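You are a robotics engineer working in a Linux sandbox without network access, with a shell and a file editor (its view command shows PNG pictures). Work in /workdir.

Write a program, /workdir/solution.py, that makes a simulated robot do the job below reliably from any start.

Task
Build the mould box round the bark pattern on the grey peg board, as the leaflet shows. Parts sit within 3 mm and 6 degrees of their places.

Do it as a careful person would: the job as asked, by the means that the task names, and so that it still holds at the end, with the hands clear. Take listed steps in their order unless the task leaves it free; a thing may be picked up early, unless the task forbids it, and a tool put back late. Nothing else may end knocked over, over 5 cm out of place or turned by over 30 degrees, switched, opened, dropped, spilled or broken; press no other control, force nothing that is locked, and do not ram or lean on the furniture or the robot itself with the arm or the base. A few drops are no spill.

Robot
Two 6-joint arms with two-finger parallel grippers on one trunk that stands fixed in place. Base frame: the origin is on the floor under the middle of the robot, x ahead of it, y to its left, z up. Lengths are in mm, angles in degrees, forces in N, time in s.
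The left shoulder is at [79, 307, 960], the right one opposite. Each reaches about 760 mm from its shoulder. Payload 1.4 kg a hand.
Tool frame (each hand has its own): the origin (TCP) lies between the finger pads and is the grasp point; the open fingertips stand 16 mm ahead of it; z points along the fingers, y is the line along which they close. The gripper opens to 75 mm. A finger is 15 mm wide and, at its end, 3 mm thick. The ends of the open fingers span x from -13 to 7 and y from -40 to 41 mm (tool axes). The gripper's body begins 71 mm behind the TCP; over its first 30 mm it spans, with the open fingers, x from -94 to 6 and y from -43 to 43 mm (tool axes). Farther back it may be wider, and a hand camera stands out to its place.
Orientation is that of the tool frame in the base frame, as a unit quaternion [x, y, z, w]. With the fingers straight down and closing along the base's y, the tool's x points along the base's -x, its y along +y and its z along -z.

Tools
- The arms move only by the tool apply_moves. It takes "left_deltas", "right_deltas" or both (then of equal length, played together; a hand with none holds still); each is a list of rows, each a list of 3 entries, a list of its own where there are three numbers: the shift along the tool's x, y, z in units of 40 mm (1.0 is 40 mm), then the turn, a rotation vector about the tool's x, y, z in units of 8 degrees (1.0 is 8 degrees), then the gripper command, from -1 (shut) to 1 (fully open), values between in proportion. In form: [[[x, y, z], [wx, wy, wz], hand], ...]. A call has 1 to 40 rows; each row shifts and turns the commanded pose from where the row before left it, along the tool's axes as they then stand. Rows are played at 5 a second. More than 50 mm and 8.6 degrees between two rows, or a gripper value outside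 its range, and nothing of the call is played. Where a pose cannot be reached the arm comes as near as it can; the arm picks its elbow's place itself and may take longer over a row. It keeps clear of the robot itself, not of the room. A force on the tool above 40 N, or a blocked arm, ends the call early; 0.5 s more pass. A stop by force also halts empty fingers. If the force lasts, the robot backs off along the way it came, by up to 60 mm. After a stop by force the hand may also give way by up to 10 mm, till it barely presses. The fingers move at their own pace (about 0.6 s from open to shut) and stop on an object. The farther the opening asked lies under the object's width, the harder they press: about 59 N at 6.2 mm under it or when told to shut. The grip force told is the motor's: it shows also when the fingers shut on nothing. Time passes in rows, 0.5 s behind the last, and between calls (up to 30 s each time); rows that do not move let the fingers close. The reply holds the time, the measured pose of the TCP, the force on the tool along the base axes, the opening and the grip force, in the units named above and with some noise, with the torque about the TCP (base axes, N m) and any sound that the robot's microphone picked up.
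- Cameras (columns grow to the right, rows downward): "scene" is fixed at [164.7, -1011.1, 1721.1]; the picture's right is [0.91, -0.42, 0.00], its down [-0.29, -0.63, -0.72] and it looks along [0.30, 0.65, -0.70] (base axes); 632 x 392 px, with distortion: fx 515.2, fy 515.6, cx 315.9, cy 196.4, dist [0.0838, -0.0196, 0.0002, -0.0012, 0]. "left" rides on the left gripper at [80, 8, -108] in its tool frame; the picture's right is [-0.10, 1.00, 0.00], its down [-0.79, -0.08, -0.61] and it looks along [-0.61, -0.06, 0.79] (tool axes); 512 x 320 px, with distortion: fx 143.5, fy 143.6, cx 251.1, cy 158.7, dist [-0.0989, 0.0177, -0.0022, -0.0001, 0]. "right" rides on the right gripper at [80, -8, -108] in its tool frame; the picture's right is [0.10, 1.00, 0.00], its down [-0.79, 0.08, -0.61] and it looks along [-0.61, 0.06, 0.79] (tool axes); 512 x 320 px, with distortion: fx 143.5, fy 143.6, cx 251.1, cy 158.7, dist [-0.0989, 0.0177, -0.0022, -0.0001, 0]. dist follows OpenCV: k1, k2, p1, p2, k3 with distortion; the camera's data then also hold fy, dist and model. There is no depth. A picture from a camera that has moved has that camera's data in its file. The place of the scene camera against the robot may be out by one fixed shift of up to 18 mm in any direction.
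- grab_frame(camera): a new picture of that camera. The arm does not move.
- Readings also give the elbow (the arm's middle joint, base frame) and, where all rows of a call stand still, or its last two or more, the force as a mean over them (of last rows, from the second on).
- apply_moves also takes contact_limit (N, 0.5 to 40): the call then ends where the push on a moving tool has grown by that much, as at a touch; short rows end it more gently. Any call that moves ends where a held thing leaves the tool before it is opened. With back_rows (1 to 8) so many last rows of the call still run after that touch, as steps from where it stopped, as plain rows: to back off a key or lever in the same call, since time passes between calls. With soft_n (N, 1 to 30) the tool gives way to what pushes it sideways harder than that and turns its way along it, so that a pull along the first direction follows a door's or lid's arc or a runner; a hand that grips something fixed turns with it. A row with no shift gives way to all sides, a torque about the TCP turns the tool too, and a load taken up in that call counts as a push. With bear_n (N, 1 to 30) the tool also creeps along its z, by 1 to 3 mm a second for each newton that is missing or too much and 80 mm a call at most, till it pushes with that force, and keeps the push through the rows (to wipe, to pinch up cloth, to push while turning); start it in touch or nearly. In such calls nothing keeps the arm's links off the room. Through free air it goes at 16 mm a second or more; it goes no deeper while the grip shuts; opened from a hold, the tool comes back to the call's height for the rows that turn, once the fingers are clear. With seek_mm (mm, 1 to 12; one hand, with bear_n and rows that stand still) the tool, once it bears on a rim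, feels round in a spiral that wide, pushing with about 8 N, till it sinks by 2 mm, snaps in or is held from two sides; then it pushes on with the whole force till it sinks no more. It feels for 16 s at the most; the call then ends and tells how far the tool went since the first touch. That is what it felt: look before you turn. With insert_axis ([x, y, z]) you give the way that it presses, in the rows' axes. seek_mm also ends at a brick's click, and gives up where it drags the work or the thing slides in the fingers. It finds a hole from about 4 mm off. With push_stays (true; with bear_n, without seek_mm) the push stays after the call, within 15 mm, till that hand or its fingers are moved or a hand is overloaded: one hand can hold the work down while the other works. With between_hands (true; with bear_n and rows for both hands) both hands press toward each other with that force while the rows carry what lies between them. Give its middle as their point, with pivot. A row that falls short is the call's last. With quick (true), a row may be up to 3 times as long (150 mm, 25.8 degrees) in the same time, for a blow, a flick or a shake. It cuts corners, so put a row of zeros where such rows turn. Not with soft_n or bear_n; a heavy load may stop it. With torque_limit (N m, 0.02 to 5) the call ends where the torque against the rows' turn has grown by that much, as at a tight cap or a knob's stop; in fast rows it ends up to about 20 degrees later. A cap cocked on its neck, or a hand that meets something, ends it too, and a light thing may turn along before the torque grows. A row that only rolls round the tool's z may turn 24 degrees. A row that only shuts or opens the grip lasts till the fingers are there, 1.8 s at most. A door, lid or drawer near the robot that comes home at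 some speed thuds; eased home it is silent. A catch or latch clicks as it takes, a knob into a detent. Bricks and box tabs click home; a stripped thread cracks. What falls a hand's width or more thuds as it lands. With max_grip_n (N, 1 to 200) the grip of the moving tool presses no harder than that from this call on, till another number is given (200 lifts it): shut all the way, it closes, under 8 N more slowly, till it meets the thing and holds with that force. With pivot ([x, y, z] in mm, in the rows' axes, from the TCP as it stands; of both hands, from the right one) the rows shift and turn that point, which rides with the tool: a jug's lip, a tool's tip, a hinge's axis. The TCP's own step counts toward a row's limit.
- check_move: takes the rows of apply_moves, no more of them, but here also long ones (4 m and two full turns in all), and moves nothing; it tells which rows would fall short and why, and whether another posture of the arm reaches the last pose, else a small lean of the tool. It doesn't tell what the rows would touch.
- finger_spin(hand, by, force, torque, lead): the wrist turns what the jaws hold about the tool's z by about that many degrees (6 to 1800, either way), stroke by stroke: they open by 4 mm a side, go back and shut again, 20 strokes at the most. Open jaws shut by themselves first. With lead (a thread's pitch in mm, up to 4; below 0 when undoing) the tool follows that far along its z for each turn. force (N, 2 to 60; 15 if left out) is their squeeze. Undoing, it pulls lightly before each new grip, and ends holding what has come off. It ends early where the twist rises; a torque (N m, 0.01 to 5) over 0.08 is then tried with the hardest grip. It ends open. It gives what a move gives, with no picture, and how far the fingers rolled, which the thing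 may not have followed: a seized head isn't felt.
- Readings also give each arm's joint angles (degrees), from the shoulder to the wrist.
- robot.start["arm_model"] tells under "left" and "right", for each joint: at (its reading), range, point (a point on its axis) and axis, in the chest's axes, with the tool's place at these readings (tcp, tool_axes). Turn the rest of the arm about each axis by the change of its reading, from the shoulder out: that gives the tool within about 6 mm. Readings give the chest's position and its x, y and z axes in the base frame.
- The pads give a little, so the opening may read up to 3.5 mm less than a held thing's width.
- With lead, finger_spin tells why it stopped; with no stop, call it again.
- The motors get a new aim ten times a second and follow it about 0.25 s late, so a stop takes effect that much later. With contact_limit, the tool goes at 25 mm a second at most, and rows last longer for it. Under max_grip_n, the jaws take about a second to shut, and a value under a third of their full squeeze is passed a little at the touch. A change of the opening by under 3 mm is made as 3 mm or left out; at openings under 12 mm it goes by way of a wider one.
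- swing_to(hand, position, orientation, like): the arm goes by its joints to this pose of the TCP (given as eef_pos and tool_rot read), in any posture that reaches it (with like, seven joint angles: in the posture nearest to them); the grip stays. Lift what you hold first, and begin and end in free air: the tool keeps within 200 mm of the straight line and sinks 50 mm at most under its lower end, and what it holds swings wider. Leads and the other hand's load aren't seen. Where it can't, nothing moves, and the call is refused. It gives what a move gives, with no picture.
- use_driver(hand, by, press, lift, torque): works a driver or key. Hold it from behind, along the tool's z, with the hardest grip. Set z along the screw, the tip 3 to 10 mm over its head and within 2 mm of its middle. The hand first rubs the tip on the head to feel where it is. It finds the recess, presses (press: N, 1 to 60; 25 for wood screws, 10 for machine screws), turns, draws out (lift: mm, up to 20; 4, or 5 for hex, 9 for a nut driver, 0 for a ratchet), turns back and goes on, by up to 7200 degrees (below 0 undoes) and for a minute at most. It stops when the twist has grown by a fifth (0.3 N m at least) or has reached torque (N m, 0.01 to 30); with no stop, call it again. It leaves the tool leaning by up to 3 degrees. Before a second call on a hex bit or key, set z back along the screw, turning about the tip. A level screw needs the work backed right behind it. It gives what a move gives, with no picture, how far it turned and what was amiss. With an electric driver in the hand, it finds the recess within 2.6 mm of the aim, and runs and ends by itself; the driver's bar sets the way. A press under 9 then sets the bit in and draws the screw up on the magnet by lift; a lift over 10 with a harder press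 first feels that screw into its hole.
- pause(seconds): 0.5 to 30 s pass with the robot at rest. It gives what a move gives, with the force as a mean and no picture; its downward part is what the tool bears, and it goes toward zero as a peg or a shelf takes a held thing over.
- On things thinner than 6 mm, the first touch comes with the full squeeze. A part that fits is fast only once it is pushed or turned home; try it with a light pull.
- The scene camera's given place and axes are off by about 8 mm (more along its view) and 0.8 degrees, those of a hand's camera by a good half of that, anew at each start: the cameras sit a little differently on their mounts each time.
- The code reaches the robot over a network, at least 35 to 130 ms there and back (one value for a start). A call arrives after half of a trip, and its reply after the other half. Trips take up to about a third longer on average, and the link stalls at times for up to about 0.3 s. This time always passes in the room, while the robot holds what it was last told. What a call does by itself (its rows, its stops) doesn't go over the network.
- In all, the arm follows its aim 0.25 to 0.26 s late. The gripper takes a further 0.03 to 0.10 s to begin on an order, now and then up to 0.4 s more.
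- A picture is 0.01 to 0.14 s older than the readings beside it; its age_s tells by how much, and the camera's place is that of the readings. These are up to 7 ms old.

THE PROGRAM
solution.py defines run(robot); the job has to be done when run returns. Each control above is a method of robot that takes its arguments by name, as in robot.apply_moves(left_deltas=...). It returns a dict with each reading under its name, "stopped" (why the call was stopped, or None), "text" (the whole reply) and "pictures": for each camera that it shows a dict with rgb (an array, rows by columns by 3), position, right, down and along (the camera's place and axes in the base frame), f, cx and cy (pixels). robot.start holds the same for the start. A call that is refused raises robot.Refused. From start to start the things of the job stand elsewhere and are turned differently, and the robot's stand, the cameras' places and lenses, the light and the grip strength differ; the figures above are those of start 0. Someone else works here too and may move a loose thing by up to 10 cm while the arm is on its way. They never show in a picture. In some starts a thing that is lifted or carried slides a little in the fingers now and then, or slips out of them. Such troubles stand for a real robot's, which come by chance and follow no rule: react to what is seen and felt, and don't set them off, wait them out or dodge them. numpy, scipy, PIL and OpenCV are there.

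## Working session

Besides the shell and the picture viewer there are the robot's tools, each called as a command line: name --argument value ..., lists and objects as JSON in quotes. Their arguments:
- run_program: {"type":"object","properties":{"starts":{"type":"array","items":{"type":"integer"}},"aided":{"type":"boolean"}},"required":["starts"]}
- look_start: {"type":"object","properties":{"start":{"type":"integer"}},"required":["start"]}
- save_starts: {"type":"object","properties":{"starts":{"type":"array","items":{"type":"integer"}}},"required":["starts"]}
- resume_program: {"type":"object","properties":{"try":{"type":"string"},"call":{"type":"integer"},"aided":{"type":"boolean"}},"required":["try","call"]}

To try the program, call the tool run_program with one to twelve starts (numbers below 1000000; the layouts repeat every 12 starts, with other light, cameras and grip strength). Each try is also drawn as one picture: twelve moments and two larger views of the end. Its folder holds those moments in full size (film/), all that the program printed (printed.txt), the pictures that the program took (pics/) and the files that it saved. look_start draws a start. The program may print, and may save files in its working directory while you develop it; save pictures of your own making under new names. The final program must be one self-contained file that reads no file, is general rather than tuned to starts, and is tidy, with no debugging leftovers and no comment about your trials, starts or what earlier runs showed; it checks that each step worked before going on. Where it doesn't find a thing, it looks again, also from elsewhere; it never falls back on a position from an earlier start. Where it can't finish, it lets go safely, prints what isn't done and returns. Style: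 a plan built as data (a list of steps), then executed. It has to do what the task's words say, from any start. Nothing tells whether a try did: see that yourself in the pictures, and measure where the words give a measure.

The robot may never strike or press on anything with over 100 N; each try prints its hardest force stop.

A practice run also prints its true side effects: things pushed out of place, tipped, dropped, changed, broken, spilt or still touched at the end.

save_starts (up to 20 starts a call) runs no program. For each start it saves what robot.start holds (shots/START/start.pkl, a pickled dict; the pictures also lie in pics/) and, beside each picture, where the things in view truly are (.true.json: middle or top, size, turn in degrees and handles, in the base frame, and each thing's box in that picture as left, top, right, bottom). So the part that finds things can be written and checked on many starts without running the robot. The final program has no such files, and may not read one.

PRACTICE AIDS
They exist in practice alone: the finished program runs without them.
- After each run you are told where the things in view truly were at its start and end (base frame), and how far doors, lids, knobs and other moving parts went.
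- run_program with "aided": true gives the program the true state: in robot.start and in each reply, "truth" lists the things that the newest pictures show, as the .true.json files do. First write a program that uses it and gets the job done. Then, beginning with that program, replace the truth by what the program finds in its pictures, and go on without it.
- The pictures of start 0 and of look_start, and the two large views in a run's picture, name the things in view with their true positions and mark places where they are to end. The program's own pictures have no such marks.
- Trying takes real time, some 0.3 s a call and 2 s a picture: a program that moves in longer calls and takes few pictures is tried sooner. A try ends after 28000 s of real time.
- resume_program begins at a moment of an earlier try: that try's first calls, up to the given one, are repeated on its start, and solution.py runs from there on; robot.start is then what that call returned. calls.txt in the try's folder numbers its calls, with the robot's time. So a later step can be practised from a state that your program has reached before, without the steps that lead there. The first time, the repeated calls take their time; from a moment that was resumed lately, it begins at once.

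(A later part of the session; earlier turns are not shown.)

```bash
cd /workdir && cat src/h_finding* src/i_traffic*
```

```text
# -------------------------------------------------------------------- finding things

CELL = 2.5
MAP = np.stack(np.meshgrid(np.arange(190, 840, CELL), np.arange(-640, 440, CELL), [0.0]), -1)[:, :, 0]
FIRST_SPREAD = np.diag(np.square([8, 8, 10, 3, 3, 3]))
SEARCH_SPREAD = np.diag(np.square([3, 3, 0.7, 0.4, 0.4, 4]))
FALLEN_SPREAD = np.diag(np.square([5, 5, 4, 6, 6, 6]))
VIEW_SPREAD = np.diag(np.square([0.8, 0.8, 0.8, 0.5, 0.5, 0.5]))


def outline_matches(layers, length, width):
    """Where a rectangle suits the colour and edge layers of a map: scores and poses, the best first."""
    reach = int((np.hypot(length, width) / 2 + 12) / CELL)
    grid = np.stack(np.meshgrid(*[np.arange(-reach, reach + 1) * CELL] * 2), -1)
    yaws, scores = np.arange(0, 90 if length == width else 180, 4 if length > 60 else 10), []
    for yaw in yaws:
        beyond = abs(grid @ rz(yaw)[:2, :2]) - [length / 2, width / 2]
        outside = beyond.max(-1)
        inside, ring, rim = (m / m.sum() for m in (outside < 0, abs(outside - 7) < 3, np.exp(-(outside / 2) ** 2)))
        rim *= np.sign(beyond[..., 0] - beyond[..., 1])
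        kernels = inside - ring / 2, 2 * rim * np.cos(2 * yaw * DEG), 2 * rim * np.sin(2 * yaw * DEG)
        scores.append(sum(cv2.filter2D(layer, -1, kernel.astype(np.float32), borderType=cv2.BORDER_CONSTANT)
                          for layer, kernel in zip(layers, kernels)))
    best, yaw = np.max(scores, 0), yaws[np.argmax(scores, 0)]
    peaks = np.argwhere((best == cv2.dilate(best, np.ones((13, 13)))) & (best > 0.2))
    return sorted(((best[i, j], pose(MAP[i, j], rz(yaw[i, j]))) for i, j in peaks), key=lambda match: -match[0])


@dataclass
class Candidate:
    """A pose for a lost thing, and how well its outline and its edges suit the views."""
    score: float
    merit: float
    pose: np.ndarray

    @property
    def rank(self):
        return min(self.score, 1.2) + 2 * self.merit


class Finder:
    """Finds things anywhere on the table by the colour and outline of their upper face, then by all their edges."""

    def __init__(self, eyes):
        self.eyes, self.world = eyes, eyes.world

    def closeness(self, view, points, mask=None):
        """The pixels of points in a view, and how much the view is worth for them."""
        camera = self.world.pose(view)
        local = apply(inv(camera), points)
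        uv, seen = view.shows(local, mask)
        away = norm(local)
        steep = np.clip((camera[2, 3] - points[..., 2]) / away - 0.3, 0, 1)
        return uv, seen * steep * (250 / away) ** 2

    def unhidden(self, view, thing, height):
        """The pixels in which no other known thing hides a level plane."""
        mask, camera = view.free.astype(np.uint8), self.world.pose(view)
        for place, boxes in self.world.blockers(view, [thing]):
            for limits in boxes:
                corners = apply(camera @ place, list(product(*limits.T)))
                local = apply(inv(camera), np.maximum(corners, [-np.inf, -np.inf, height]))
                if corners[:, 2].max() > height - 3 and local[:, 2].min() > 20:
                    cv2.fillConvexPoly(mask, cv2.convexHull(np.rint(view.project(local)).astype(np.int32)), 0)
        return mask > 0

    def overhead(self, views, thing, height):
        """The views laid onto a level plane: how the colour matches, and the edges' doubled directions."""
        layers, total = 0, 0.08
        for view in views:
            uv, worth = self.closeness(view, MAP + height * UP, self.unhidden(view, thing, height))
            colour = sample(view.colour, uv)
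            down, across = np.gradient(blur(colour, 0.7), axis=(0, 1))
            size = np.sqrt((across ** 2 + down ** 2).sum(-1))
            edge = ((across + 1j * down) ** 2).sum(-1) / (size * (size + 0.05) + 1e-9)
            layers, total = layers + worth * np.array([LOOKS[thing.kind].match(colour), edge.real, edge.imag]), total + worth
        return (layers / total).astype(np.float32)

    def calibrate(self, views, board):
        """Finds the board in each of an arm's views alone, however wrong the arm's model still is, and learns from it."""
        world, (length, width, height) = self.world, rests(board.kind)[0][0]
        matches = [(score, view, inv(world.pose(view)) @ raised(T, world.table)) for view in views
                   for score, T in outline_matches(self.overhead([view], board, world.table + height), length, width)[:1]]
        locked = False
        for score, view, guess in sorted(matches, key=lambda match: -match[0]):
            if (world.relative(board, view)[0].T @ guess)[0, 0] < 0:
                guess = guess @ pose(turn=rz(180))
            fit = score > 0.85 and fit_pose(Sight(view, []), board.shape, guess, FIRST_SPREAD)
            if fit and fit.support > SURE_FIT:
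                world.begin(view)
                if (board.lost or not world.absorb(board, view, fit)) and not locked:
                    T = world.pose(view) @ fit.pose
                    world.put(board, pose([*T[:2, 3], world.table], rz(heading(T[:3, 0]))), on_table(60, 20))
                    board.lost = not world.absorb(board, view, fit)
                locked = not board.lost
        return locked

    def try_poses(self, views, thing, poses, spread):
        """Fits a thing about poses that fill the same room, in the best views; gives the best merit and its pose."""
        world, (group, shape) = self.world, self.world.assembly(thing)
        worth = [self.closeness(view, apply(poses[0], shape.corners))[1].mean() for view in views]
        views = [views[k] for k in np.argsort(worth)[:-5:-1] if worth[k] > 0.02]
        sights = [Sight(view, world.blockers(view, group)) for view in views]
        frames = [inv(world.pose(view)) for view in views]

        def rated(T):
            fits = [refine_pose(sight, shape, frame @ T, frame @ T, VIEW_SPREAD) for sight, frame in zip(sights, frames)]
            counts = np.sqrt([len(fit.points) for fit in fits if fit])
            return counts @ [fit.support for fit in fits if fit] / (counts.sum() + 2) + 0.015 * upright(T), T

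        def searched(T, scale):
            within = scale ** 2 * seen_from(pose(-T[:3, :3] @ shape.middle, T[:3, :3]), spread)
            return T @ search_pose(sights, shape, [frame @ T for frame in frames], within, np.random.default_rng(0))[0]

        move = searched(poses[0], 1) @ inv(poses[0])
        first = sorted((rated(move @ T) for T in poses), key=lambda item: -item[0])[:4]
        return max((rated(searched(T, 0.4)) for _, T in first), key=lambda item: item[0])

    def taken(self, thing, T):
        """Whether another thing is known to be where this one would be."""
        core = apply(T, (thing.shape.skin + thing.shape.middle) / 2)
        return any(np.mean(distance(core, self.world.pose(other), other.shape.boxes) < 2) > 0.35
                   for other in self.world.things if other.stands)

    def candidates(self, views, thing, size, poses, lift, spread, most):
        """Fits a thing wherever its upper face seems to show, when it rests in one of the poses on a level plane."""
        floor, former, found = self.world.table + lift, self.world.pose(thing), []
        for score, T in outline_matches(self.overhead(views, thing, floor + size[2]), *size[:2]):
            T = raised(T, floor) @ pose(turn=rz(180 * (T[:3, 0] @ former[:3, 0] < 0)))
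            if score > 0.5 and len(found) < most and not self.taken(thing, T @ poses[0]):
                found.append(Candidate(score, *self.try_poses(views, thing, T @ poses, spread)))
        return found

    def find(self, views, kind, hints=(), fallen=False):
        """Places the lost things of a kind that the views show: at a hint, as they usually stand, or else fallen."""
        lost = [thing for thing in self.world.of_kind(kind) if thing.lost]
        if not lost:
            return
        thing, (size, poses), most = lost[0], rests(kind)[0], len(lost) + 3
        found = [Candidate(0.9, *self.try_poses(views, thing, T @ twins(kind), SEARCH_SPREAD))
                 for T in hints if not self.taken(thing, T)]
        found += self.candidates(views, thing, size, list(filter(upright, poses)), LOOKS[kind].holder, SEARCH_SPREAD, most)
        if fallen and kind in PARTS and sum(candidate.merit > 0.66 for candidate in found) < len(lost):
            for (size, poses), lift in product(rests(kind), (0, 20)):
                found += self.candidates(views, thing, size, poses, lift, FALLEN_SPREAD, most - 1)
        for candidate in sorted(found, key=lambda candidate: -candidate.rank):
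            if lost and candidate.merit > 0.38 and candidate.rank > 1.65 and not self.taken(thing, candidate.pose):
                self.adopt(views, lost.pop(0), candidate.pose)

    def adopt(self, views, thing, T):
        """Puts a thing at a pose, level and on the table if it nearly is, and refines that in all the views."""
        world, shape = self.world, thing.shape
        if "pin" in thing.kind and thing.kind in PARTS:
            T = T @ pose(turn=rz(heading(T[2, :3])))
        side, spread = max(SIDES, key=lambda side: side[2] @ T[2, :3]), [2, 2, 3, 3, 3, 3]
        if angle_between(side[2], T[2, :3]) < 4:
            rest = shape.resting(side)[0]
            foot = T @ inv(rest)
            lift = foot[2, 3] - world.table
            on_top = lift > 4 + 4 * (thing.kind not in PARTS) or upright(T) and LOOKS[thing.kind].holder
            T = pose(foot[:3, 3] - lift * UP * (not on_top), rz(heading(foot[:3, 0]))) @ rest
            spread = [2, 2, 3, 1, 1, 2] if on_top else [2, 2, 0.4, 0.3, 0.3, 2]
        world.put(thing, T, seen_from(pose(-T[:3, :3] @ shape.middle, T[:3, :3]), np.diag(np.square(spread))))
        thing.votes = np.zeros(len(twins(thing.kind)))
        self.refine(views, thing)

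    def refine(self, views, thing):
        for view in views:
            self.world.begin(view)
            self.eyes.track(view, thing)
        thing.misses = 0
# ---------------------------------------------------------------------- moving about

PARK = {"right": pose([250, -400, 1030], downward(0, 15)), "left": pose([260, 340, 1030], downward(0, 15))}
OPEN_AIR = np.array([[170, -540, 0], [630, 300, 1300]])
WATCH_POSES = np.array([pose([x, y, 0], downward(yaw, pitch)) for x, y, yaw, pitch
                        in product(range(210, 561, 35), range(-460, 261, 35), range(-150, 151, 25), (0, 25))])


class Traffic:
    """Keeps the arms above the things and out of each other's way: one works, the other is parked or watches."""

    def __init__(self, eyes):
        self.eyes, self.world, self.arms = eyes, eyes.world, eyes.arms
        self.worker = self.watcher = None

    def headroom(self, arm):
        """A function of the tool's pose: how far the hand and its load are above everything else."""
        world = self.world
        top = max([apply(world.pose(thing), thing.shape.corners)[:, 2].max() for thing in world.things if thing.stands]
                  + [world.table + 75])
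        points, needs = hand_points(arm.hand, FULL_OPENING)
        if arm.load:
            points, needs = np.r_[points, apply(arm.load.local, arm.load.shape.corners)], np.r_[needs, np.full(8, 10)]
        return lambda tool: (apply(tool, points)[:, 2] - needs).min() - top - 22

    def rise(self, arm):
        missing = -self.headroom(arm)(arm.tool)
        if missing > 4:
            arm.line(arm.eased(raised(arm.tool, missing)))

    def park(self, arm):
        self.rise(arm)
        arm.swing(PARK[arm.hand], self.headroom(arm))

    def clear_for(self, arm):
        """Parks whichever arm would be in this one's way."""
        if self.watcher:
            self.park(self.watcher)
            self.watcher = None
        if self.worker not in (None, arm):
            self.park(self.worker)
        self.worker = arm

    def travel(self, arm, goal):
        """Brings the hand over the goal, above everything."""
        self.clear_for(arm)
        self.rise(arm)
        room = self.headroom(arm)
        arm.swing(arm.eased(raised(goal, max(0, -room(goal)))), room)

    def watch(self, tools):
        """Brings the other hand to where it sees the worker's load from the side, clear of these poses of the worker."""
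        worker, world = self.worker, self.world
        arm = next(arm for arm in self.arms if arm is not worker)
        room, load = self.headroom(arm), apply(tools[0] @ worker.load.local, worker.load.shape.corners)
        poses = WATCH_POSES[norm(WATCH_POSES[:, :2, 3] - load.mean(0)[:2]) < 330]
        poses[:, 2, 3] = -min(room(T) for T in WATCH_POSES[:2])
        poses = poses[arm.margin(poses) > 6]
        cameras = poses @ world.mount(arm.hand)
        rays = load - cameras[:, None, :3, 3]
        shown = next(view for view in self.eyes.views if view.arm is arm).shows(rays @ cameras[:, :3, :3])[1].mean(1)
        side_on = np.minimum(abs(unit(rays.mean(1)) @ tools[0][:3, 1]), 0.8)
        worth = shown ** 2 * side_on * (250 / np.maximum(norm(rays.mean(1)), 200)) ** 2
        others, keep = map(np.concatenate, zip(*(arm_points(worker, worker.joints_for(T)) for T in tools + [worker.tool])))

        def is_clear(joints):
            points, needs = arm_points(arm, joints)
            return (norm(points[:, None] - others) - needs[:, None] - keep).min() > 30

        for T in poses[np.argsort(-worth)[:np.sum(worth > 0.08)]]:
            hand = apply(T, hand_points(arm.hand, FULL_OPENING)[0])
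            if ((hand > OPEN_AIR[0]) & (hand < OPEN_AIR[1])).all() and all(map(is_clear, np.linspace(arm.joints_for(T), arm.joints, 7))):
                self.watcher, arm.grip = arm, 1.0
                arm.swing(T, room)
                return
```

```bash
cd /workdir && cat src/j_job*
```

```text
# -------------------------------------------------------------------------- building

# For each kind of part: what it sits on, and its poses there.
SEATS = {
    "pattern": ("board", [pose([0, 0, BOARD_TOP])]),
    "post": ("board", [pose([*peg, BOARD_TOP], rz(90 * k)) for k, peg in enumerate(PEGS)]),
    "notched wall": ("board", [pose([x, 0, BOARD_TOP], rz(90)) for x in (-70, 70)]),
    "long wall": ("board", [pose([0, y, BOARD_TOP]) for y in (-50, 50)]),
    "bridge": ("board", [pose([0, 0, BOARD_TOP + NOTCH_BOTTOM - LUG])]),
    "sprue pin": ("bridge", [pose([SPRUE_HOLE, 0, 22.5 - PIN_NECK])]),
    "vent pin": ("bridge", [pose([VENT_HOLE, 0, 21 - PIN_NECK])]),
}
# Where the hands look over the table from: x, y, z, yaw and pitch.
SURVEY = {"right": [(320, -130, 950, 10, 0), (390, -40, 950, 75, 15), (500, -130, 940, -15, 22), (580, -290, 940, 10, 28),
                    (380, -280, 950, 50, 0), (320, -480, 950, -10, 0), (500, -490, 940, -35, 22), (410, -230, 940, -70, 15)],
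          "left": [(330, 110, 950, -10, 0), (390, 30, 950, -85, 15), (520, 80, 940, -10, 28), (540, 230, 950, -10, 24),
                   (350, 250, 960, -30, 0), (410, 160, 950, 50, 15)]}
AIMS = [(0, 0)] * 3 + [(1, 0), (-1, 0), (0, 1), (0, -1), (1.5, 1.5), (-1.5, -1.5), (1.5, -1.5), (-1.5, 1.5)]
SQUEEZE = np.diag(np.square([0, 0.3, 0, 0.4, 0, 0.4]))


class Stuck(Exception):
    """There is no way to go on."""


def differs(A, B, shift, turn):
    change = untwist(inv(A) @ B)
    return norm(change[:3]) > shift or norm(change[3:]) > turn


class Builder:
    """The plan's actions.  Each returns True if it has nothing left to do, and else makes one move."""

    def __init__(self, robot):
        self.world = World()
        for kind, looks in LOOKS.items():
            for _ in range(looks.count):
                self.world.add(kind)
        self.arms = [Arm(robot, self.world, hand) for hand in SIDE]
        self.eyes = Eyes(self.world, self.arms)
        self.finder, self.traffic, self.board = Finder(self.eyes), Traffic(self.eyes), self.world.things[0]
        self.calibrated, self.given_up = [], set()
        self.held, self.jammed, self.inspections = None, False, 0
        self.berth, self.drags = EYE, 0

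    def planner(self):
        return Planner(self.world, self.arms, self.eyes.bare)

    # ---- looking

    def tour(self, stops, *focus):
        """Takes a picture at each stop; gives the views, and what each of them shows."""
        views, seen = [], []
        for arm, goal in stops:
            self.traffic.travel(arm, goal)
            seen.append(self.eyes.look(arm, *focus))
            views.append(self.eyes.views[-1])
        return views, seen

    def stops_round(self, thing):
        point = apply(self.world.pose(thing), thing.shape.middle)
        arm = self.held.arm if self.held else min(self.arms, key=lambda arm: norm(point - shoulder(arm.hand)))
        yaws = heading(point - shoulder(arm.hand)) + np.array([-65, 0, 65])
        places = [np.clip(point - 80 * rz(yaw)[:, 0], [250, -520, 890], [590, 250, 890]) for yaw in yaws]
        return [(arm, pose(place, downward(yaw, 8))) for place, yaw in zip(places, yaws)]

    def stops_over_table(self, shift):
        return [(arm, pose(np.add(stop[:3], shift), downward(*stop[3:]))) for arm in self.arms for stop in SURVEY[arm.hand]]

    def missing(self):
        return [thing for thing in self.world.things if thing.lost and thing not in self.given_up]

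    def find(self):
        """Looks for what is missing: round where it was, then all over the table, then from other places."""
        if not self.missing():
            return True
        known, views = [thing for thing in self.missing() if thing.votes is not None], []
        rounds = [[stop for thing in known for stop in self.stops_round(thing)],
                  self.stops_over_table((0, 0, 0)), self.stops_over_table((-35, 40, -25))]
        for stops in filter(len, rounds):
            views += self.tour(stops)[0]
            for arm in self.arms:
                if arm not in self.calibrated and self.finder.calibrate([view for view in views if view.arm is arm], self.board):
                    self.calibrated.append(arm)
                    self.finder.refine([view for view in views if view.arm in self.calibrated], self.board)
            for kind in LOOKS if len(self.calibrated) == len(self.arms) else ():
                hints = [self.world.pose(thing) for thing in known if thing.kind == kind and thing.lost]
                seats = self.open_seats(kind) if hints and kind in SEATS else []
                self.finder.find(views, kind, hints + seats, fallen=bool(hints) or stops is rounds[-1])
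            if not self.missing():
                return False
        self.given_up.update(self.missing())

    def expect(self, *things):
        """Looks with the working hand, and with the watching one; fails unless the things are about where they should be."""
        arms = filter(None, (self.traffic.worker, self.traffic.watcher))
        looks = [self.eyes.look(arm, self.board, *things) for arm in arms]
        for thing in things:
            verdicts = [seen.get(thing) for seen in looks]
            if thing.lost or False in verdicts and True not in verdicts:
                thing.lost = not thing.held
                raise Failure(f"the {thing.kind} is not where it was")

    def inspect(self):
        """Looks at the box from three sides; a part that does not show in its seat has to be found again."""
        if self.inspections:
            return True
        parts = self.world.of_kind(*SEATS)
        looks = self.tour(self.stops_round(self.board), self.board, *parts)[1]
        self.inspections += 1
        for thing in parts:
            verdicts = [seen.get(thing) for seen in looks]
            if False in verdicts and True not in verdicts or not self.sits(thing, self.world.pose(thing.parent) @ thing.seat):
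                thing.seat, thing.lost = None, True

    # ---- taking and leaving

    def grasp(self, move):
        arm, thing, world = move.arm, move.thing, self.world
        planned = world.pose(thing) @ move.grasp

        def tool(height):
            goal = world.pose(thing) @ move.grasp
            if differs(planned, goal, 15, 10) and "pin" not in thing.kind or differs(planned, goal, 15, 45):
                raise Failure(f"the {thing.kind} does not lie as it seemed to")
            return raised(goal, height)

        self.traffic.clear_for(arm)
        arm.grip = grip_for(move.width + ROOM_TO_TAKE)
        self.traffic.travel(arm, planned)
        self.expect(thing)
        arm.line(arm.eased(tool(38)))
        self.expect(thing)
        arm.line(tool(2), step=10)
        arm.settle(tool(0), within=0.9, upward=0.7)
        arm.open_to(0)
        if not move.width - 4.5 < arm.opening < move.width + 2:
            arm.open_to(move.width + ROOM_TO_TAKE)
            thing.lost = True
            raise Failure(f"the fingers did not close on the {thing.kind}")

    def pick(self, move):
        """Takes a thing up; the pads centre it and line it up, the rest stays as it stood."""
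        arm, thing = move.arm, move.thing
        self.grasp(move)
        off = untwist(self.world.relative(thing, arm)[0] @ move.grasp) * [1, 0, 1, 0, 1, 0]
        local = twist(off) @ inv(move.grasp)
        self.world.put(thing, arm.tool @ local, seen_from(local, in_hand(1.0, 0.9) + SQUEEZE), arm)
        arm.load, self.held, self.jammed = thing, move, False
        arm.line(raised(arm.tool, 30), step=6)
        self.expect(thing)

    def release(self, T, parent=None):
        """Lets go of the held thing, which comes to rest at T."""
        arm, thing = self.held.arm, self.held.thing
        arm.relax()
        arm.open_to(arm.opening + ROOM_TO_LEAVE)
        arm.load = self.held = None
        self.world.put(thing, T, [1, 1, 2, 1, 1, 1.5], parent)
        arm.line(arm.eased(raised(arm.tool, 40)), step=8)
        self.expect(thing)

    def insert(self, base, seat):
        """Lowers the held part into a seat of the base; where it meets the rim, it looks and aims anew."""
        arm, thing, world = self.held.arm, self.held.thing, self.world
        mouth, planned = PARTS[thing.kind].depth, inv(thing.local)

        def tool(height, aside=(0, 0)):
            return world.pose(base) @ shifted(seat, [*aside, height]) @ inv(thing.local)

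        def check():
            self.expect(self.board, base, thing)
            if differs(planned, inv(thing.local), 4, 4 if "pin" not in thing.kind else 8):
                raise Failure(f"the {thing.kind} has slid in the fingers")

        def sinks_to(height, aside):
            arm.line(tool(height, aside), step=4, learn=False)
            return (inv(seat) @ world.relative(thing, base)[0])[2, 3] < max(height + 6, 3.5 if mouth < 30 else 8)

        self.traffic.travel(arm, tool(mouth + 10))
        self.traffic.watch([tool(mouth + 7), tool(0)])
        check()
        for aside in AIMS:
            arm.line(tool(mouth + 7, aside), step=8)
            check()
            arm.line(tool(mouth + 4, aside), step=8)
            arm.settle(tool(mouth + 4, aside), thing.local[:3, 3])
            went_in = all(sinks_to(height, aside) for height in [mouth - d for d in (11, 26) if d < mouth] + [-9])
            world.loosen(self.board, on_table(0.4, 0.2))
            world.loosen(thing, self.eyes.slack(thing, 0.5))
            if went_in:
                return self.release(world.pose(base) @ seat, base)
            self.eyes.look(arm, thing, self.board)
            arm.relax()
        self.jammed = True
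        raise Failure(f"the {thing.kind} does not go in")

    def set_down(self, target):
        """Lowers the held thing till the table bears it; from higher up if it is not seen where it should hang."""
        arm, thing = self.held.arm, self.held.thing
        planned = inv(thing.local)
        self.traffic.travel(arm, target @ planned)
        self.traffic.watch([raised(target @ planned, 40), target @ planned])
        for eye in filter(None, (arm, self.traffic.watcher)):
            self.eyes.look(eye, thing)
        if differs(planned, inv(thing.local), 4, 8):
            raise Failure(f"the {thing.kind} has slid in the fingers")
        goal, clear = target @ inv(thing.local), 45 if thing.misses else 5
        arm.line(raised(goal, clear + 1), step=10)
        arm.settle(raised(goal, clear), thing.local[:3, 3], within=1.0)
        for height in range(clear - 11, -30, -10):
            arm.line(raised(goal, height), step=3, learn=False)
            if arm.tool[2, 3] > goal[2, 3] + height + 3.5:
                break
        self.release(shifted(target, (self.world.pose(thing) - target)[:3, 3] * [1, 1, 0]))

    def recover(self):
        """After a failure: finds out whether the held thing is still in the fingers."""
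        for arm in self.arms:
            if arm.stopped:
                arm.anchor()
        if self.held:
            arm, thing = self.held.arm, self.held.thing
            arm.send([], rest=3)
            if arm.opening < self.held.width - 4.5:
                self.world.put(thing, self.world.pose(thing), np.ones(6))
                arm.load, self.held, thing.lost = None, None, True
                self.traffic.rise(arm)
                arm.open_to(FULL_OPENING)

    # ---- bringing the board within reach

    def draw_near(self):
        now = self.world.pose(self.board)
        if not self.held and not self.drags and differs(self.berth, now, 12, 6):
            wanted = [(kind, self.open_seats(kind)) for kind, (base, _) in SEATS.items() if base == "board"]
            self.berth, self.drags = self.planner().berth(self.board, wanted), 4
        if self.drags > 1 and differs(self.berth, now, 4, 2):
            self.drags -= 1
            move = self.planner().handle(self.board, self.berth)
            if move is not NO_MOVE:
                return self.drag(move)
        if self.drags:
            self.berth, self.drags = now, 0
        return True

    def drag(self, move):
        """Draws the board over the table by a peg, a short way at a time."""
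        arm, board, world = move.arm, self.board, self.world
        self.grasp(move)
        try:
            for _ in range(12):
                now, before = world.pose(board), arm.tool
                if not differs(move.target, now, 2, 1):
                    break
                rest = untwist(inv(now) @ move.target)
                part = min(1, 14 / norm([*rest[:2], 1.5 * rest[5]]))
                arm.line(between(now, move.target, part) @ move.grasp, step=4, learn=False)
                T = arm.tool @ inv(before) @ now
                world.put(board, pose([*T[:2, 3], world.table], rz(heading(T[:3, 0]))), on_table(2.5, 2))
                self.expect(board)
        finally:
            arm.relax()
            arm.open_to(move.width + ROOM_TO_TAKE)
            world.loosen(board, on_table(1.5, 1))
        self.traffic.rise(arm)
        self.expect(board)

    # ---- mounting

    def open_seats(self, kind):
        base, seats = SEATS[kind]
        taken = [thing.seat[:3, 3] for thing in self.world.of_kind(kind) if thing.seat is not None]
        return [self.world.pose(self.world.of_kind(base)[0]) @ seat for seat in seats
                if not any(norm(seat[:2, 3] - other[:2]) < 5 for other in taken)]

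    def sits(self, thing, seat):
        middle, T = pose(thing.shape.middle), self.world.pose(thing)
        off = untwist(inv(seat @ middle) @ T @ middle)
        return norm(off[:3]) < 3.5 and norm(off[3:5]) < 5 and abs(off[5]) < 4 + PARTS[thing.kind].play[5]

    def mount(self, kind):
        """Brings the parts of a kind into their seats, in any order."""
        world, part = self.world, PARTS[kind]
        base = world.of_kind(SEATS[kind][0])[0]
        loose = [thing for thing in world.of_kind(kind) if thing.seat is None and thing.stands]
        for thing, seat in product(loose, self.open_seats(kind)):
            T = min(seat @ part.same, key=lambda T: norm(untwist(inv(T) @ world.pose(thing))[3:]))
            if self.sits(thing, T):
                world.put(thing, world.pose(thing), [1, 1, 1.5, 0.7, 0.7, 1.2], base)
                world.fasten(thing, inv(world.pose(base)) @ T, part.play)
        loose, seats = [thing for thing in loose if thing.seat is None], self.open_seats(kind)
        if not seats:
            return True
        if not base.stands or not loose and not self.held:
            raise Stuck(f"a {kind if base.stands else base.kind} cannot be found")
        frame = inv(world.pose(base))
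        if self.held:
            sure = not self.jammed and self.held.thing.misses < 3 and self.held.thing.kind == kind
            move = self.planner().onward(self.held, self.open_seats(self.held.thing.kind), sure)
        else:
            in_the_way = [thing for thing in loose if distance(world.pose(thing)[None, :3, 3], world.pose(self.board),
                                                               self.board.shape.bulk[None] + [[0, 0, 0], [0, 0, 99]]) < 0]
            move = self.planner().next_move(in_the_way or loose, seats)
        if move is NO_MOVE:
            raise Stuck(f"no hand can bring the {kind} to its place")
        if not self.held:
            self.pick(move)
        if not move.seats:
            self.set_down(move.target)
        else:
            self.insert(base, frame @ move.target)

    def finish(self):
        """Sets down what is still held, and takes the hands away."""
        for _ in range(3):
            try:
                self.recover()
                if self.held:
                    move = self.planner().onward(self.held, [], False)
                    if move is not NO_MOVE:
                        self.set_down(move.target)
                return self.traffic.clear_for(None)
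            except Failure as failure:
                print(failure)


# -------------------------------------------------------------------------- the plan


@dataclass
class Step:
    name: str
    action: object
    arguments: tuple = ()


PLAN = [
    Step("find the board and the parts", Builder.find),
    Step("have the board within reach", Builder.draw_near),
    Step("set the bark pattern on its pins", Builder.mount, ("pattern",)),
    Step("set the four posts on their pegs", Builder.mount, ("post",)),
    Step("slide the notched walls into the grooves", Builder.mount, ("notched wall",)),
    Step("slide the long walls into the grooves", Builder.mount, ("long wall",)),
    Step("lay the bridge in the notches", Builder.mount, ("bridge",)),
    Step("put the sprue pin in the red hole", Builder.mount, ("sprue pin",)),
    Step("put the vent pin in the yellow hole", Builder.mount, ("vent pin",)),
    Step("check the box from three sides", Builder.inspect),
]
MOST_MOVES = 90


def execute(plan, builder):
    """Always works on the first step that is not done, so a step that comes undone is taken up again."""
    left, failed = plan, False
    for _ in range(MOST_MOVES):
        try:
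            if failed:
                builder.recover()
            left, failed = plan, False
            while left[0].action(builder, *left[0].arguments):
                left = left[1:]
                if not left:
                    return left
        except Failure as failure:
            print(f"Trying again: {failure}.")
            failed = True
        except Stuck as reason:
            print(f"Stopping: {reason}.")
            break
    return left


def run(robot):
    builder = Builder(robot)
    for arm in builder.arms:
        arm.swing(PARK[arm.hand])
    left = execute(PLAN, builder)
    builder.finish()
    print("Not done: " + "; ".join(step.name for step in left) + "." if left else "The mould box is built.")
```

```bash
cd /workdir && cat x/dbg.py; cat ev.sh; cat show.py; cat har.py; ls runs | tail -30
```

```text
# ======== development only
import pickle,time,traceback
np.set_printoptions(precision=1,suppress=True,linewidth=170)
KIND={'peg board':'board','corner post':'post','long mould wall':'long wall','notched mould wall':'notched wall','bark pattern':'pattern','wooden bridge':'bridge','sprue pin':'sprue pin','vent pin':'vent pin','pin block':'pin block','wall rack':'rack'}
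class Tap:
    def __init__(s,r): s.r=r;s.start=r.start;s.Refused=r.Refused;s.n=0;s.pics=[];s.truth=None;s.last=None;s.clock=0
    def __getattr__(s,name):
        def f(**k):
            try: o=getattr(s.r,name)(**k);s.n+=1
            except s.Refused as e: log('   REFUSED',name,str(e)[:200]);raise
            if name=='grab_frame': s.truth=o.get('truth');s.pic=o['pictures'][k['camera']]
            else:
                s.last=o;s.clock=o.get('clock',0)
                x=[l for l in o['text'].split('\n') if 'sound' in l or 'heard' in l or 'click' in l or 'thud' in l or 'short' in l]
                if x or o['stopped']: log('   !!',o['stopped'],x)
            return o
        return f
TAP=None;LOGF=open('debug.txt','w');PICS=[];T0=time.time()
def log(*a): print('[%d %ds]'%(TAP.n,TAP.clock),*a,file=LOGF,flush=True)
_print=print
def print(*a,**k):
    if not k: log('PRINT',*a)
    _print(*a,**k)
def wrap(cls,name,before=None,after=None):
    f=getattr(cls,name)
    def g(s,*a,**k):
        if before: before(s,*a,**k)
        r=f(s,*a,**k)
        if after: after(s,r,*a,**k)
        return r
    setattr(cls,name,g)
def short(t): return t.kind.replace(' wall','W').replace(' pin','')+str(t.slot.start//6-18)
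def show(T): return '%s yaw %.0f tilt %.0f'%(T[:3,3],heading(T[:3,0]),angle_between(T[:3,2],UP))
FITS={}
def _keep(thing,r,slack): FITS[thing]=(r.support,slack,len(r.points),r.points.uv.astype(np.float16),r.weights>0.3)
wrap(Eyes,'fit',after=lambda s,r,view,thing,slack=0.0:r is not None and not slack and _keep(thing,r,0))
wrap(Eyes,'accept',after=lambda s,r,view,thing,fit,slack=0.0:r and _keep(thing,fit,slack))
def _photo(s,v,arm):
    FITS.clear();p=dict(TAP.pic);p['rgb']=cv2.imencode('.png',p['rgb'])[1]
    PICS.append(dict(h=arm.hand,pic=p,joints=v.joints,lag=v.lag,opening=v.opening,truth=TAP.truth,call=TAP.n,load=arm.load and arm.load.kind,hands=v.hands))
wrap(Eyes,'photograph',after=_photo)
def _look(s,r,arm,*a,**k):
    w=s.world;PICS[-1]['fits']=[(t.kind,)+f for t,f in FITS.items()];PICS[-1]['world']=[(t.kind,w.relative(t,s.views[-1])[0],t.lost) for t in w.things];PICS[-1]['camera']=w.pose(s.views[-1]);PICS[-1]['table']=w.table;PICS[-1]['mount']=w.mount(arm.hand)
    x=' '.join('%s%s:%.2f%s'%({True:'',False:'*',None:'?'}[ok],short(t),FITS[t][0],'/s%d'%FITS[t][1] if FITS[t][1] else '') for t,ok in r.items() if t in FITS and(ok is False or FITS[t][1] or t in a and len(a)<5 or t.held))
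    L=[t for t in w.things if t.held]
    log('  pic',len(PICS)-1,arm.hand,x,('inhand %s'%untwist(L[0].local@GRASP[0])) if L else '')
    if L and TAP.truth:
        c=[t for t in TAP.truth if KIND.get(t['name'])==L[0].kind];b=[t for t in TAP.truth if t['name']=='peg board']
        if c and b:
            t=min(c,key=lambda t:norm(np.array(t['centre'])-w.pose(L[0])[:3,3]));B=pose([*b[0]['centre'][:2],740],rz(b[0]['yaw']));E=w.relative(L[0],w.of_kind('board')[0])[0]
            log('      rel err',apply(E,[0,0,t['size'][2]/2])-apply(inv(B),t['centre']),'tilt %.0f %.0f'%(angle_between(E[:3,2],UP),t['tilt']),'yaw %.1f %.0f'%(heading(E[:3,0]),wrapped(t['yaw']-b[0]['yaw'])))
wrap(Eyes,'look',after=_look)
GRASP=[EYE]
def pitch(tl): return np.degrees(np.arctan2(-tl[2,0],-tl[2,2]))
def _pick(s,m):
    G=m.grasp;GRASP[0]=G
    log('PICK',short(m.thing),m.arm.hand,show(s.world.pose(m.thing)),'pitch %.0f>%.0f'%(pitch(s.world.pose(m.thing)@G),pitch(m.target@G)),'tcp',G[:3,3],'cost %.1f'%m.cost,'->',show(m.target),'seat' if m.seats else 'stage')
wrap(Builder,'grasp',before=_pick)
wrap(Planner,'berth',after=lambda s,r,b,w:log('BERTH',show(s.world.pose(b)),'->',show(r)))
wrap(Planner,'onward',after=lambda s,m,*a:log('ONWARD',m.cost,m.target is not None and show(m.target),m.seats))
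wrap(Builder,'grasp',after=lambda s,r,m:log('  hold',m.arm.opening,untwist(s.world.relative(m.thing,m.arm)[0]@m.grasp)))
wrap(Builder,'expect',after=lambda s,r,*t:s.drags and log('    board',show(s.world.pose(s.board)),'tool',show(s.traffic.worker.tool),[(x['centre'],x['yaw'],x['tilt']) for x in TAP.truth or [] if x['name']=='peg board']))
def _settle(s,r,goal,point=(0,0,0),**k): log('  settled',apply(s.tool,point)-apply(goal,point),'rot',untwist(inv(goal)@s.tool)[3:],'STRAINED' if s.strained else '')
wrap(Arm,'settle',after=_settle)
wrap(Arm,'swing',after=lambda s,r,*a:s.strained and log('  SWING STRAINED',s.lag))
wrap(Traffic,'watch',after=lambda s,r,tools:log('  watch',s.watcher and (s.watcher.tool[:3,3],'%.0f'%norm((s.watcher.tool@camera_mount(s.watcher.hand)-tools[0])[:3,3]))))
def _fasten(s,t,seat,play): log('  SEATED',short(t),untwist(inv(seat)@s.relative(t,t.parent)[0]))
wrap(World,'fasten',before=_fasten)
def _line(s,r,goal,**k):
    if k.get('learn') is False: log('  pressed',s.tool[:3,3]-goal[:3,3],'lag',s.lag,'F',TAP.last[s.hand+'_force'],'open',s.opening)
wrap(Arm,'line',after=_line)
def _cands(s,r,views,thing,size,poses,lift,*a):
    if len(PICS)>14: log('   cands',thing.kind,np.array(size),lift,' | '.join('%.2f %.2f %s'%(c.score,c.merit,show(c.pose)) for c in sorted(r,key=lambda c:-c.rank)[:2]))
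wrap(Finder,'candidates',after=_cands)
def _adopt(s,r,views,t,T):
    log('ADOPT',short(t),show(s.world.pose(t)))
    if len(PICS)>14:
        c=[x for e in PICS[-3:] for x in e['truth'] or [] if KIND.get(x['name'])==t.kind]
        if c: log('      truth',{k:v for k,v in min(c,key=lambda x:norm(np.array(x['centre'])-T[:3,3])).items() if k in('centre','yaw','tilt')},'est centre',apply(s.world.pose(t),t.shape.middle))
wrap(Finder,'adopt',after=_adopt)
def _vote(s,r,v,t,f):
    if t.votes[1:].max()>0.3 or not t.votes.any(): log('   votes',short(t),t.votes)
wrap(Eyes,'vote',after=_vote)
_run=run
def run(robot):
    global TAP
    TAP=Tap(robot)
    try: _run(TAP)
    except Exception: print(traceback.format_exc()[-900:])
    log('END real %.0f'%(time.time()-T0),len(PICS),'pics');pickle.dump(PICS,open('pics.pkl','wb'))
#!/bin/bash
# events of a run
grep -n "PICK\|SEATED\|PRINT\|ONWARD\|votes\|STRAIN\|REFUSED\|!!\|BERTH\|cands\|ADOPT\| truth " runs/$1*/debug.txt | awk -F'[[ ]' '$2>50 || /BERTH|PICK/' | cut -c1-${2:-175}
"""show.py RUN i[:kind[:n]] ... : pictures of a run with the logged fits"""
from dev import *
def load(run):
    d=sorted(glob.glob(f'/workdir/runs/{run}*'))[0]
    P=pickle.load(open(d+'/pics.pkl','rb'))
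    for e in P:
        if e['pic']['rgb'].ndim<3: e['pic']['rgb']=cv2.imdecode(e['pic']['rgb'],1)
    return P
def mkview(e):
    a=FakeArm(e['h']);a.joints,a.lag,a.opening,a.load=e['joints'],e['lag'],e['opening'],None
    return View(e['pic'],a)
def zoom(e,c,w,size=480,dots=True,gam=.8,model=False):
    k=size/w;M=np.array([[k,0,size/2-k*c[0]],[0,k,size/2-k*c[1]]]);im=cv2.warpAffine(e['pic']['rgb'][...,::-1].astype(np.float32),M,(size,size),flags=cv2.INTER_CUBIC)
    im=np.ascontiguousarray((255*np.clip(im/max(np.percentile(im,99.5),1),0,1)**gam).astype(np.uint8))
    if dots:
        for f in e.get('fits',[]):
            for u,ok in zip(f[4].astype(float),f[5]): cv2.circle(im,tuple(int(round(a)) for a in M@[*u,1]),1 if k>3 else 0,(0,255,0) if ok else (255,0,255),-1)
    return im
def full(e,k=1.25):
    im=cv2.resize(e['pic']['rgb'][...,::-1],None,fx=k,fy=k,interpolation=cv2.INTER_CUBIC).astype(np.float32)
    im=np.ascontiguousarray((255*np.clip(im/max(np.percentile(im,99.5),1),0,1)**.8).astype(np.uint8))
    for f in e.get('fits',[]):
        for u,ok in zip(f[4].astype(float),f[5]): cv2.circle(im,tuple(int(round(a)) for a in (u+.5)*k-.5),0,(0,255,0) if ok else (255,0,255),-1)
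    return im
if __name__=='__main__':
    P=load(sys.argv[1]);ims=[]
    for a in sys.argv[2:]:
        a=a.split(':');e=P[int(a[0])]
        if len(a)==1: ims.append(lab(full(e),a[0]));continue
        if a[1][0].isdigit():
            x,y,w=map(float,a[1].split(','));ims+=[lab(zoom(e,(x,y),w,420,d),a[0]) for d in ((0,1) if len(a)==2 else (int(a[2]),))];continue
        fs=[f for f in e['fits'] if f[0].startswith(a[1])];fs.sort(key=lambda f:-f[3]);f=fs[int(a[2]) if len(a)>2 else 0];uv=f[4].astype(float)
        ims+=[lab(zoom(e,(uv.min(0)+uv.max(0))/2,(uv.max(0)-uv.min(0)).max()+24,420,d),'%s %.2f'%(a[0],f[1])) for d in (0,1)]
    mont(ims,2 if max(i.shape[1] for i in ims)>500 else 4 if len(ims)>3 else len(ims))
from show import *
RUNS=['015_start%d'%s for s in range(24,36)]+['014_start13','014_start15','014_start17','012_start10']
class LogArm:
    def __init__(s,h): s.hand=h;s.load=None
    def set(s,e): s.e=e;s.joints,s.lag,s.opening=e['joints'],e['lag'],e['opening'];return s
    def photograph(s): return View(s.e['pic'],s)
def truth_of(run,P,n=14):
    T=truths([{'truth':e['truth']} for e in P[:n][::-1]]);U=[]
    for t in T+alltruth(int(run.split('start')[1])):
        same=[u for u in U if u['name']==t['name']]
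        if len(same)<{'corner post':4,'long mould wall':2,'notched mould wall':2}.get(t['name'],1) and not any(norm(np.array(u['centre'])-t['centre'])<12 for u in same):U.append(t)
    return U
def replay(P,eyes,fn):
    arms={h:LogArm(h) for h in SIDE}
    for e in P: fn(arms[e['h']].set(e))
010_start0
011_start1
011_start4
011_start9
012_start10
013_start10
014_start13
014_start15
014_start17
015_start24
015_start25
015_start26
015_start27
015_start28
015_start29
015_start30
015_start31
015_start32
015_start33
015_start34
015_start35
016_start10
017_start0
017_start13
017_start15
017_start17
017_start2
017_start6
017_start7
017_start9
```

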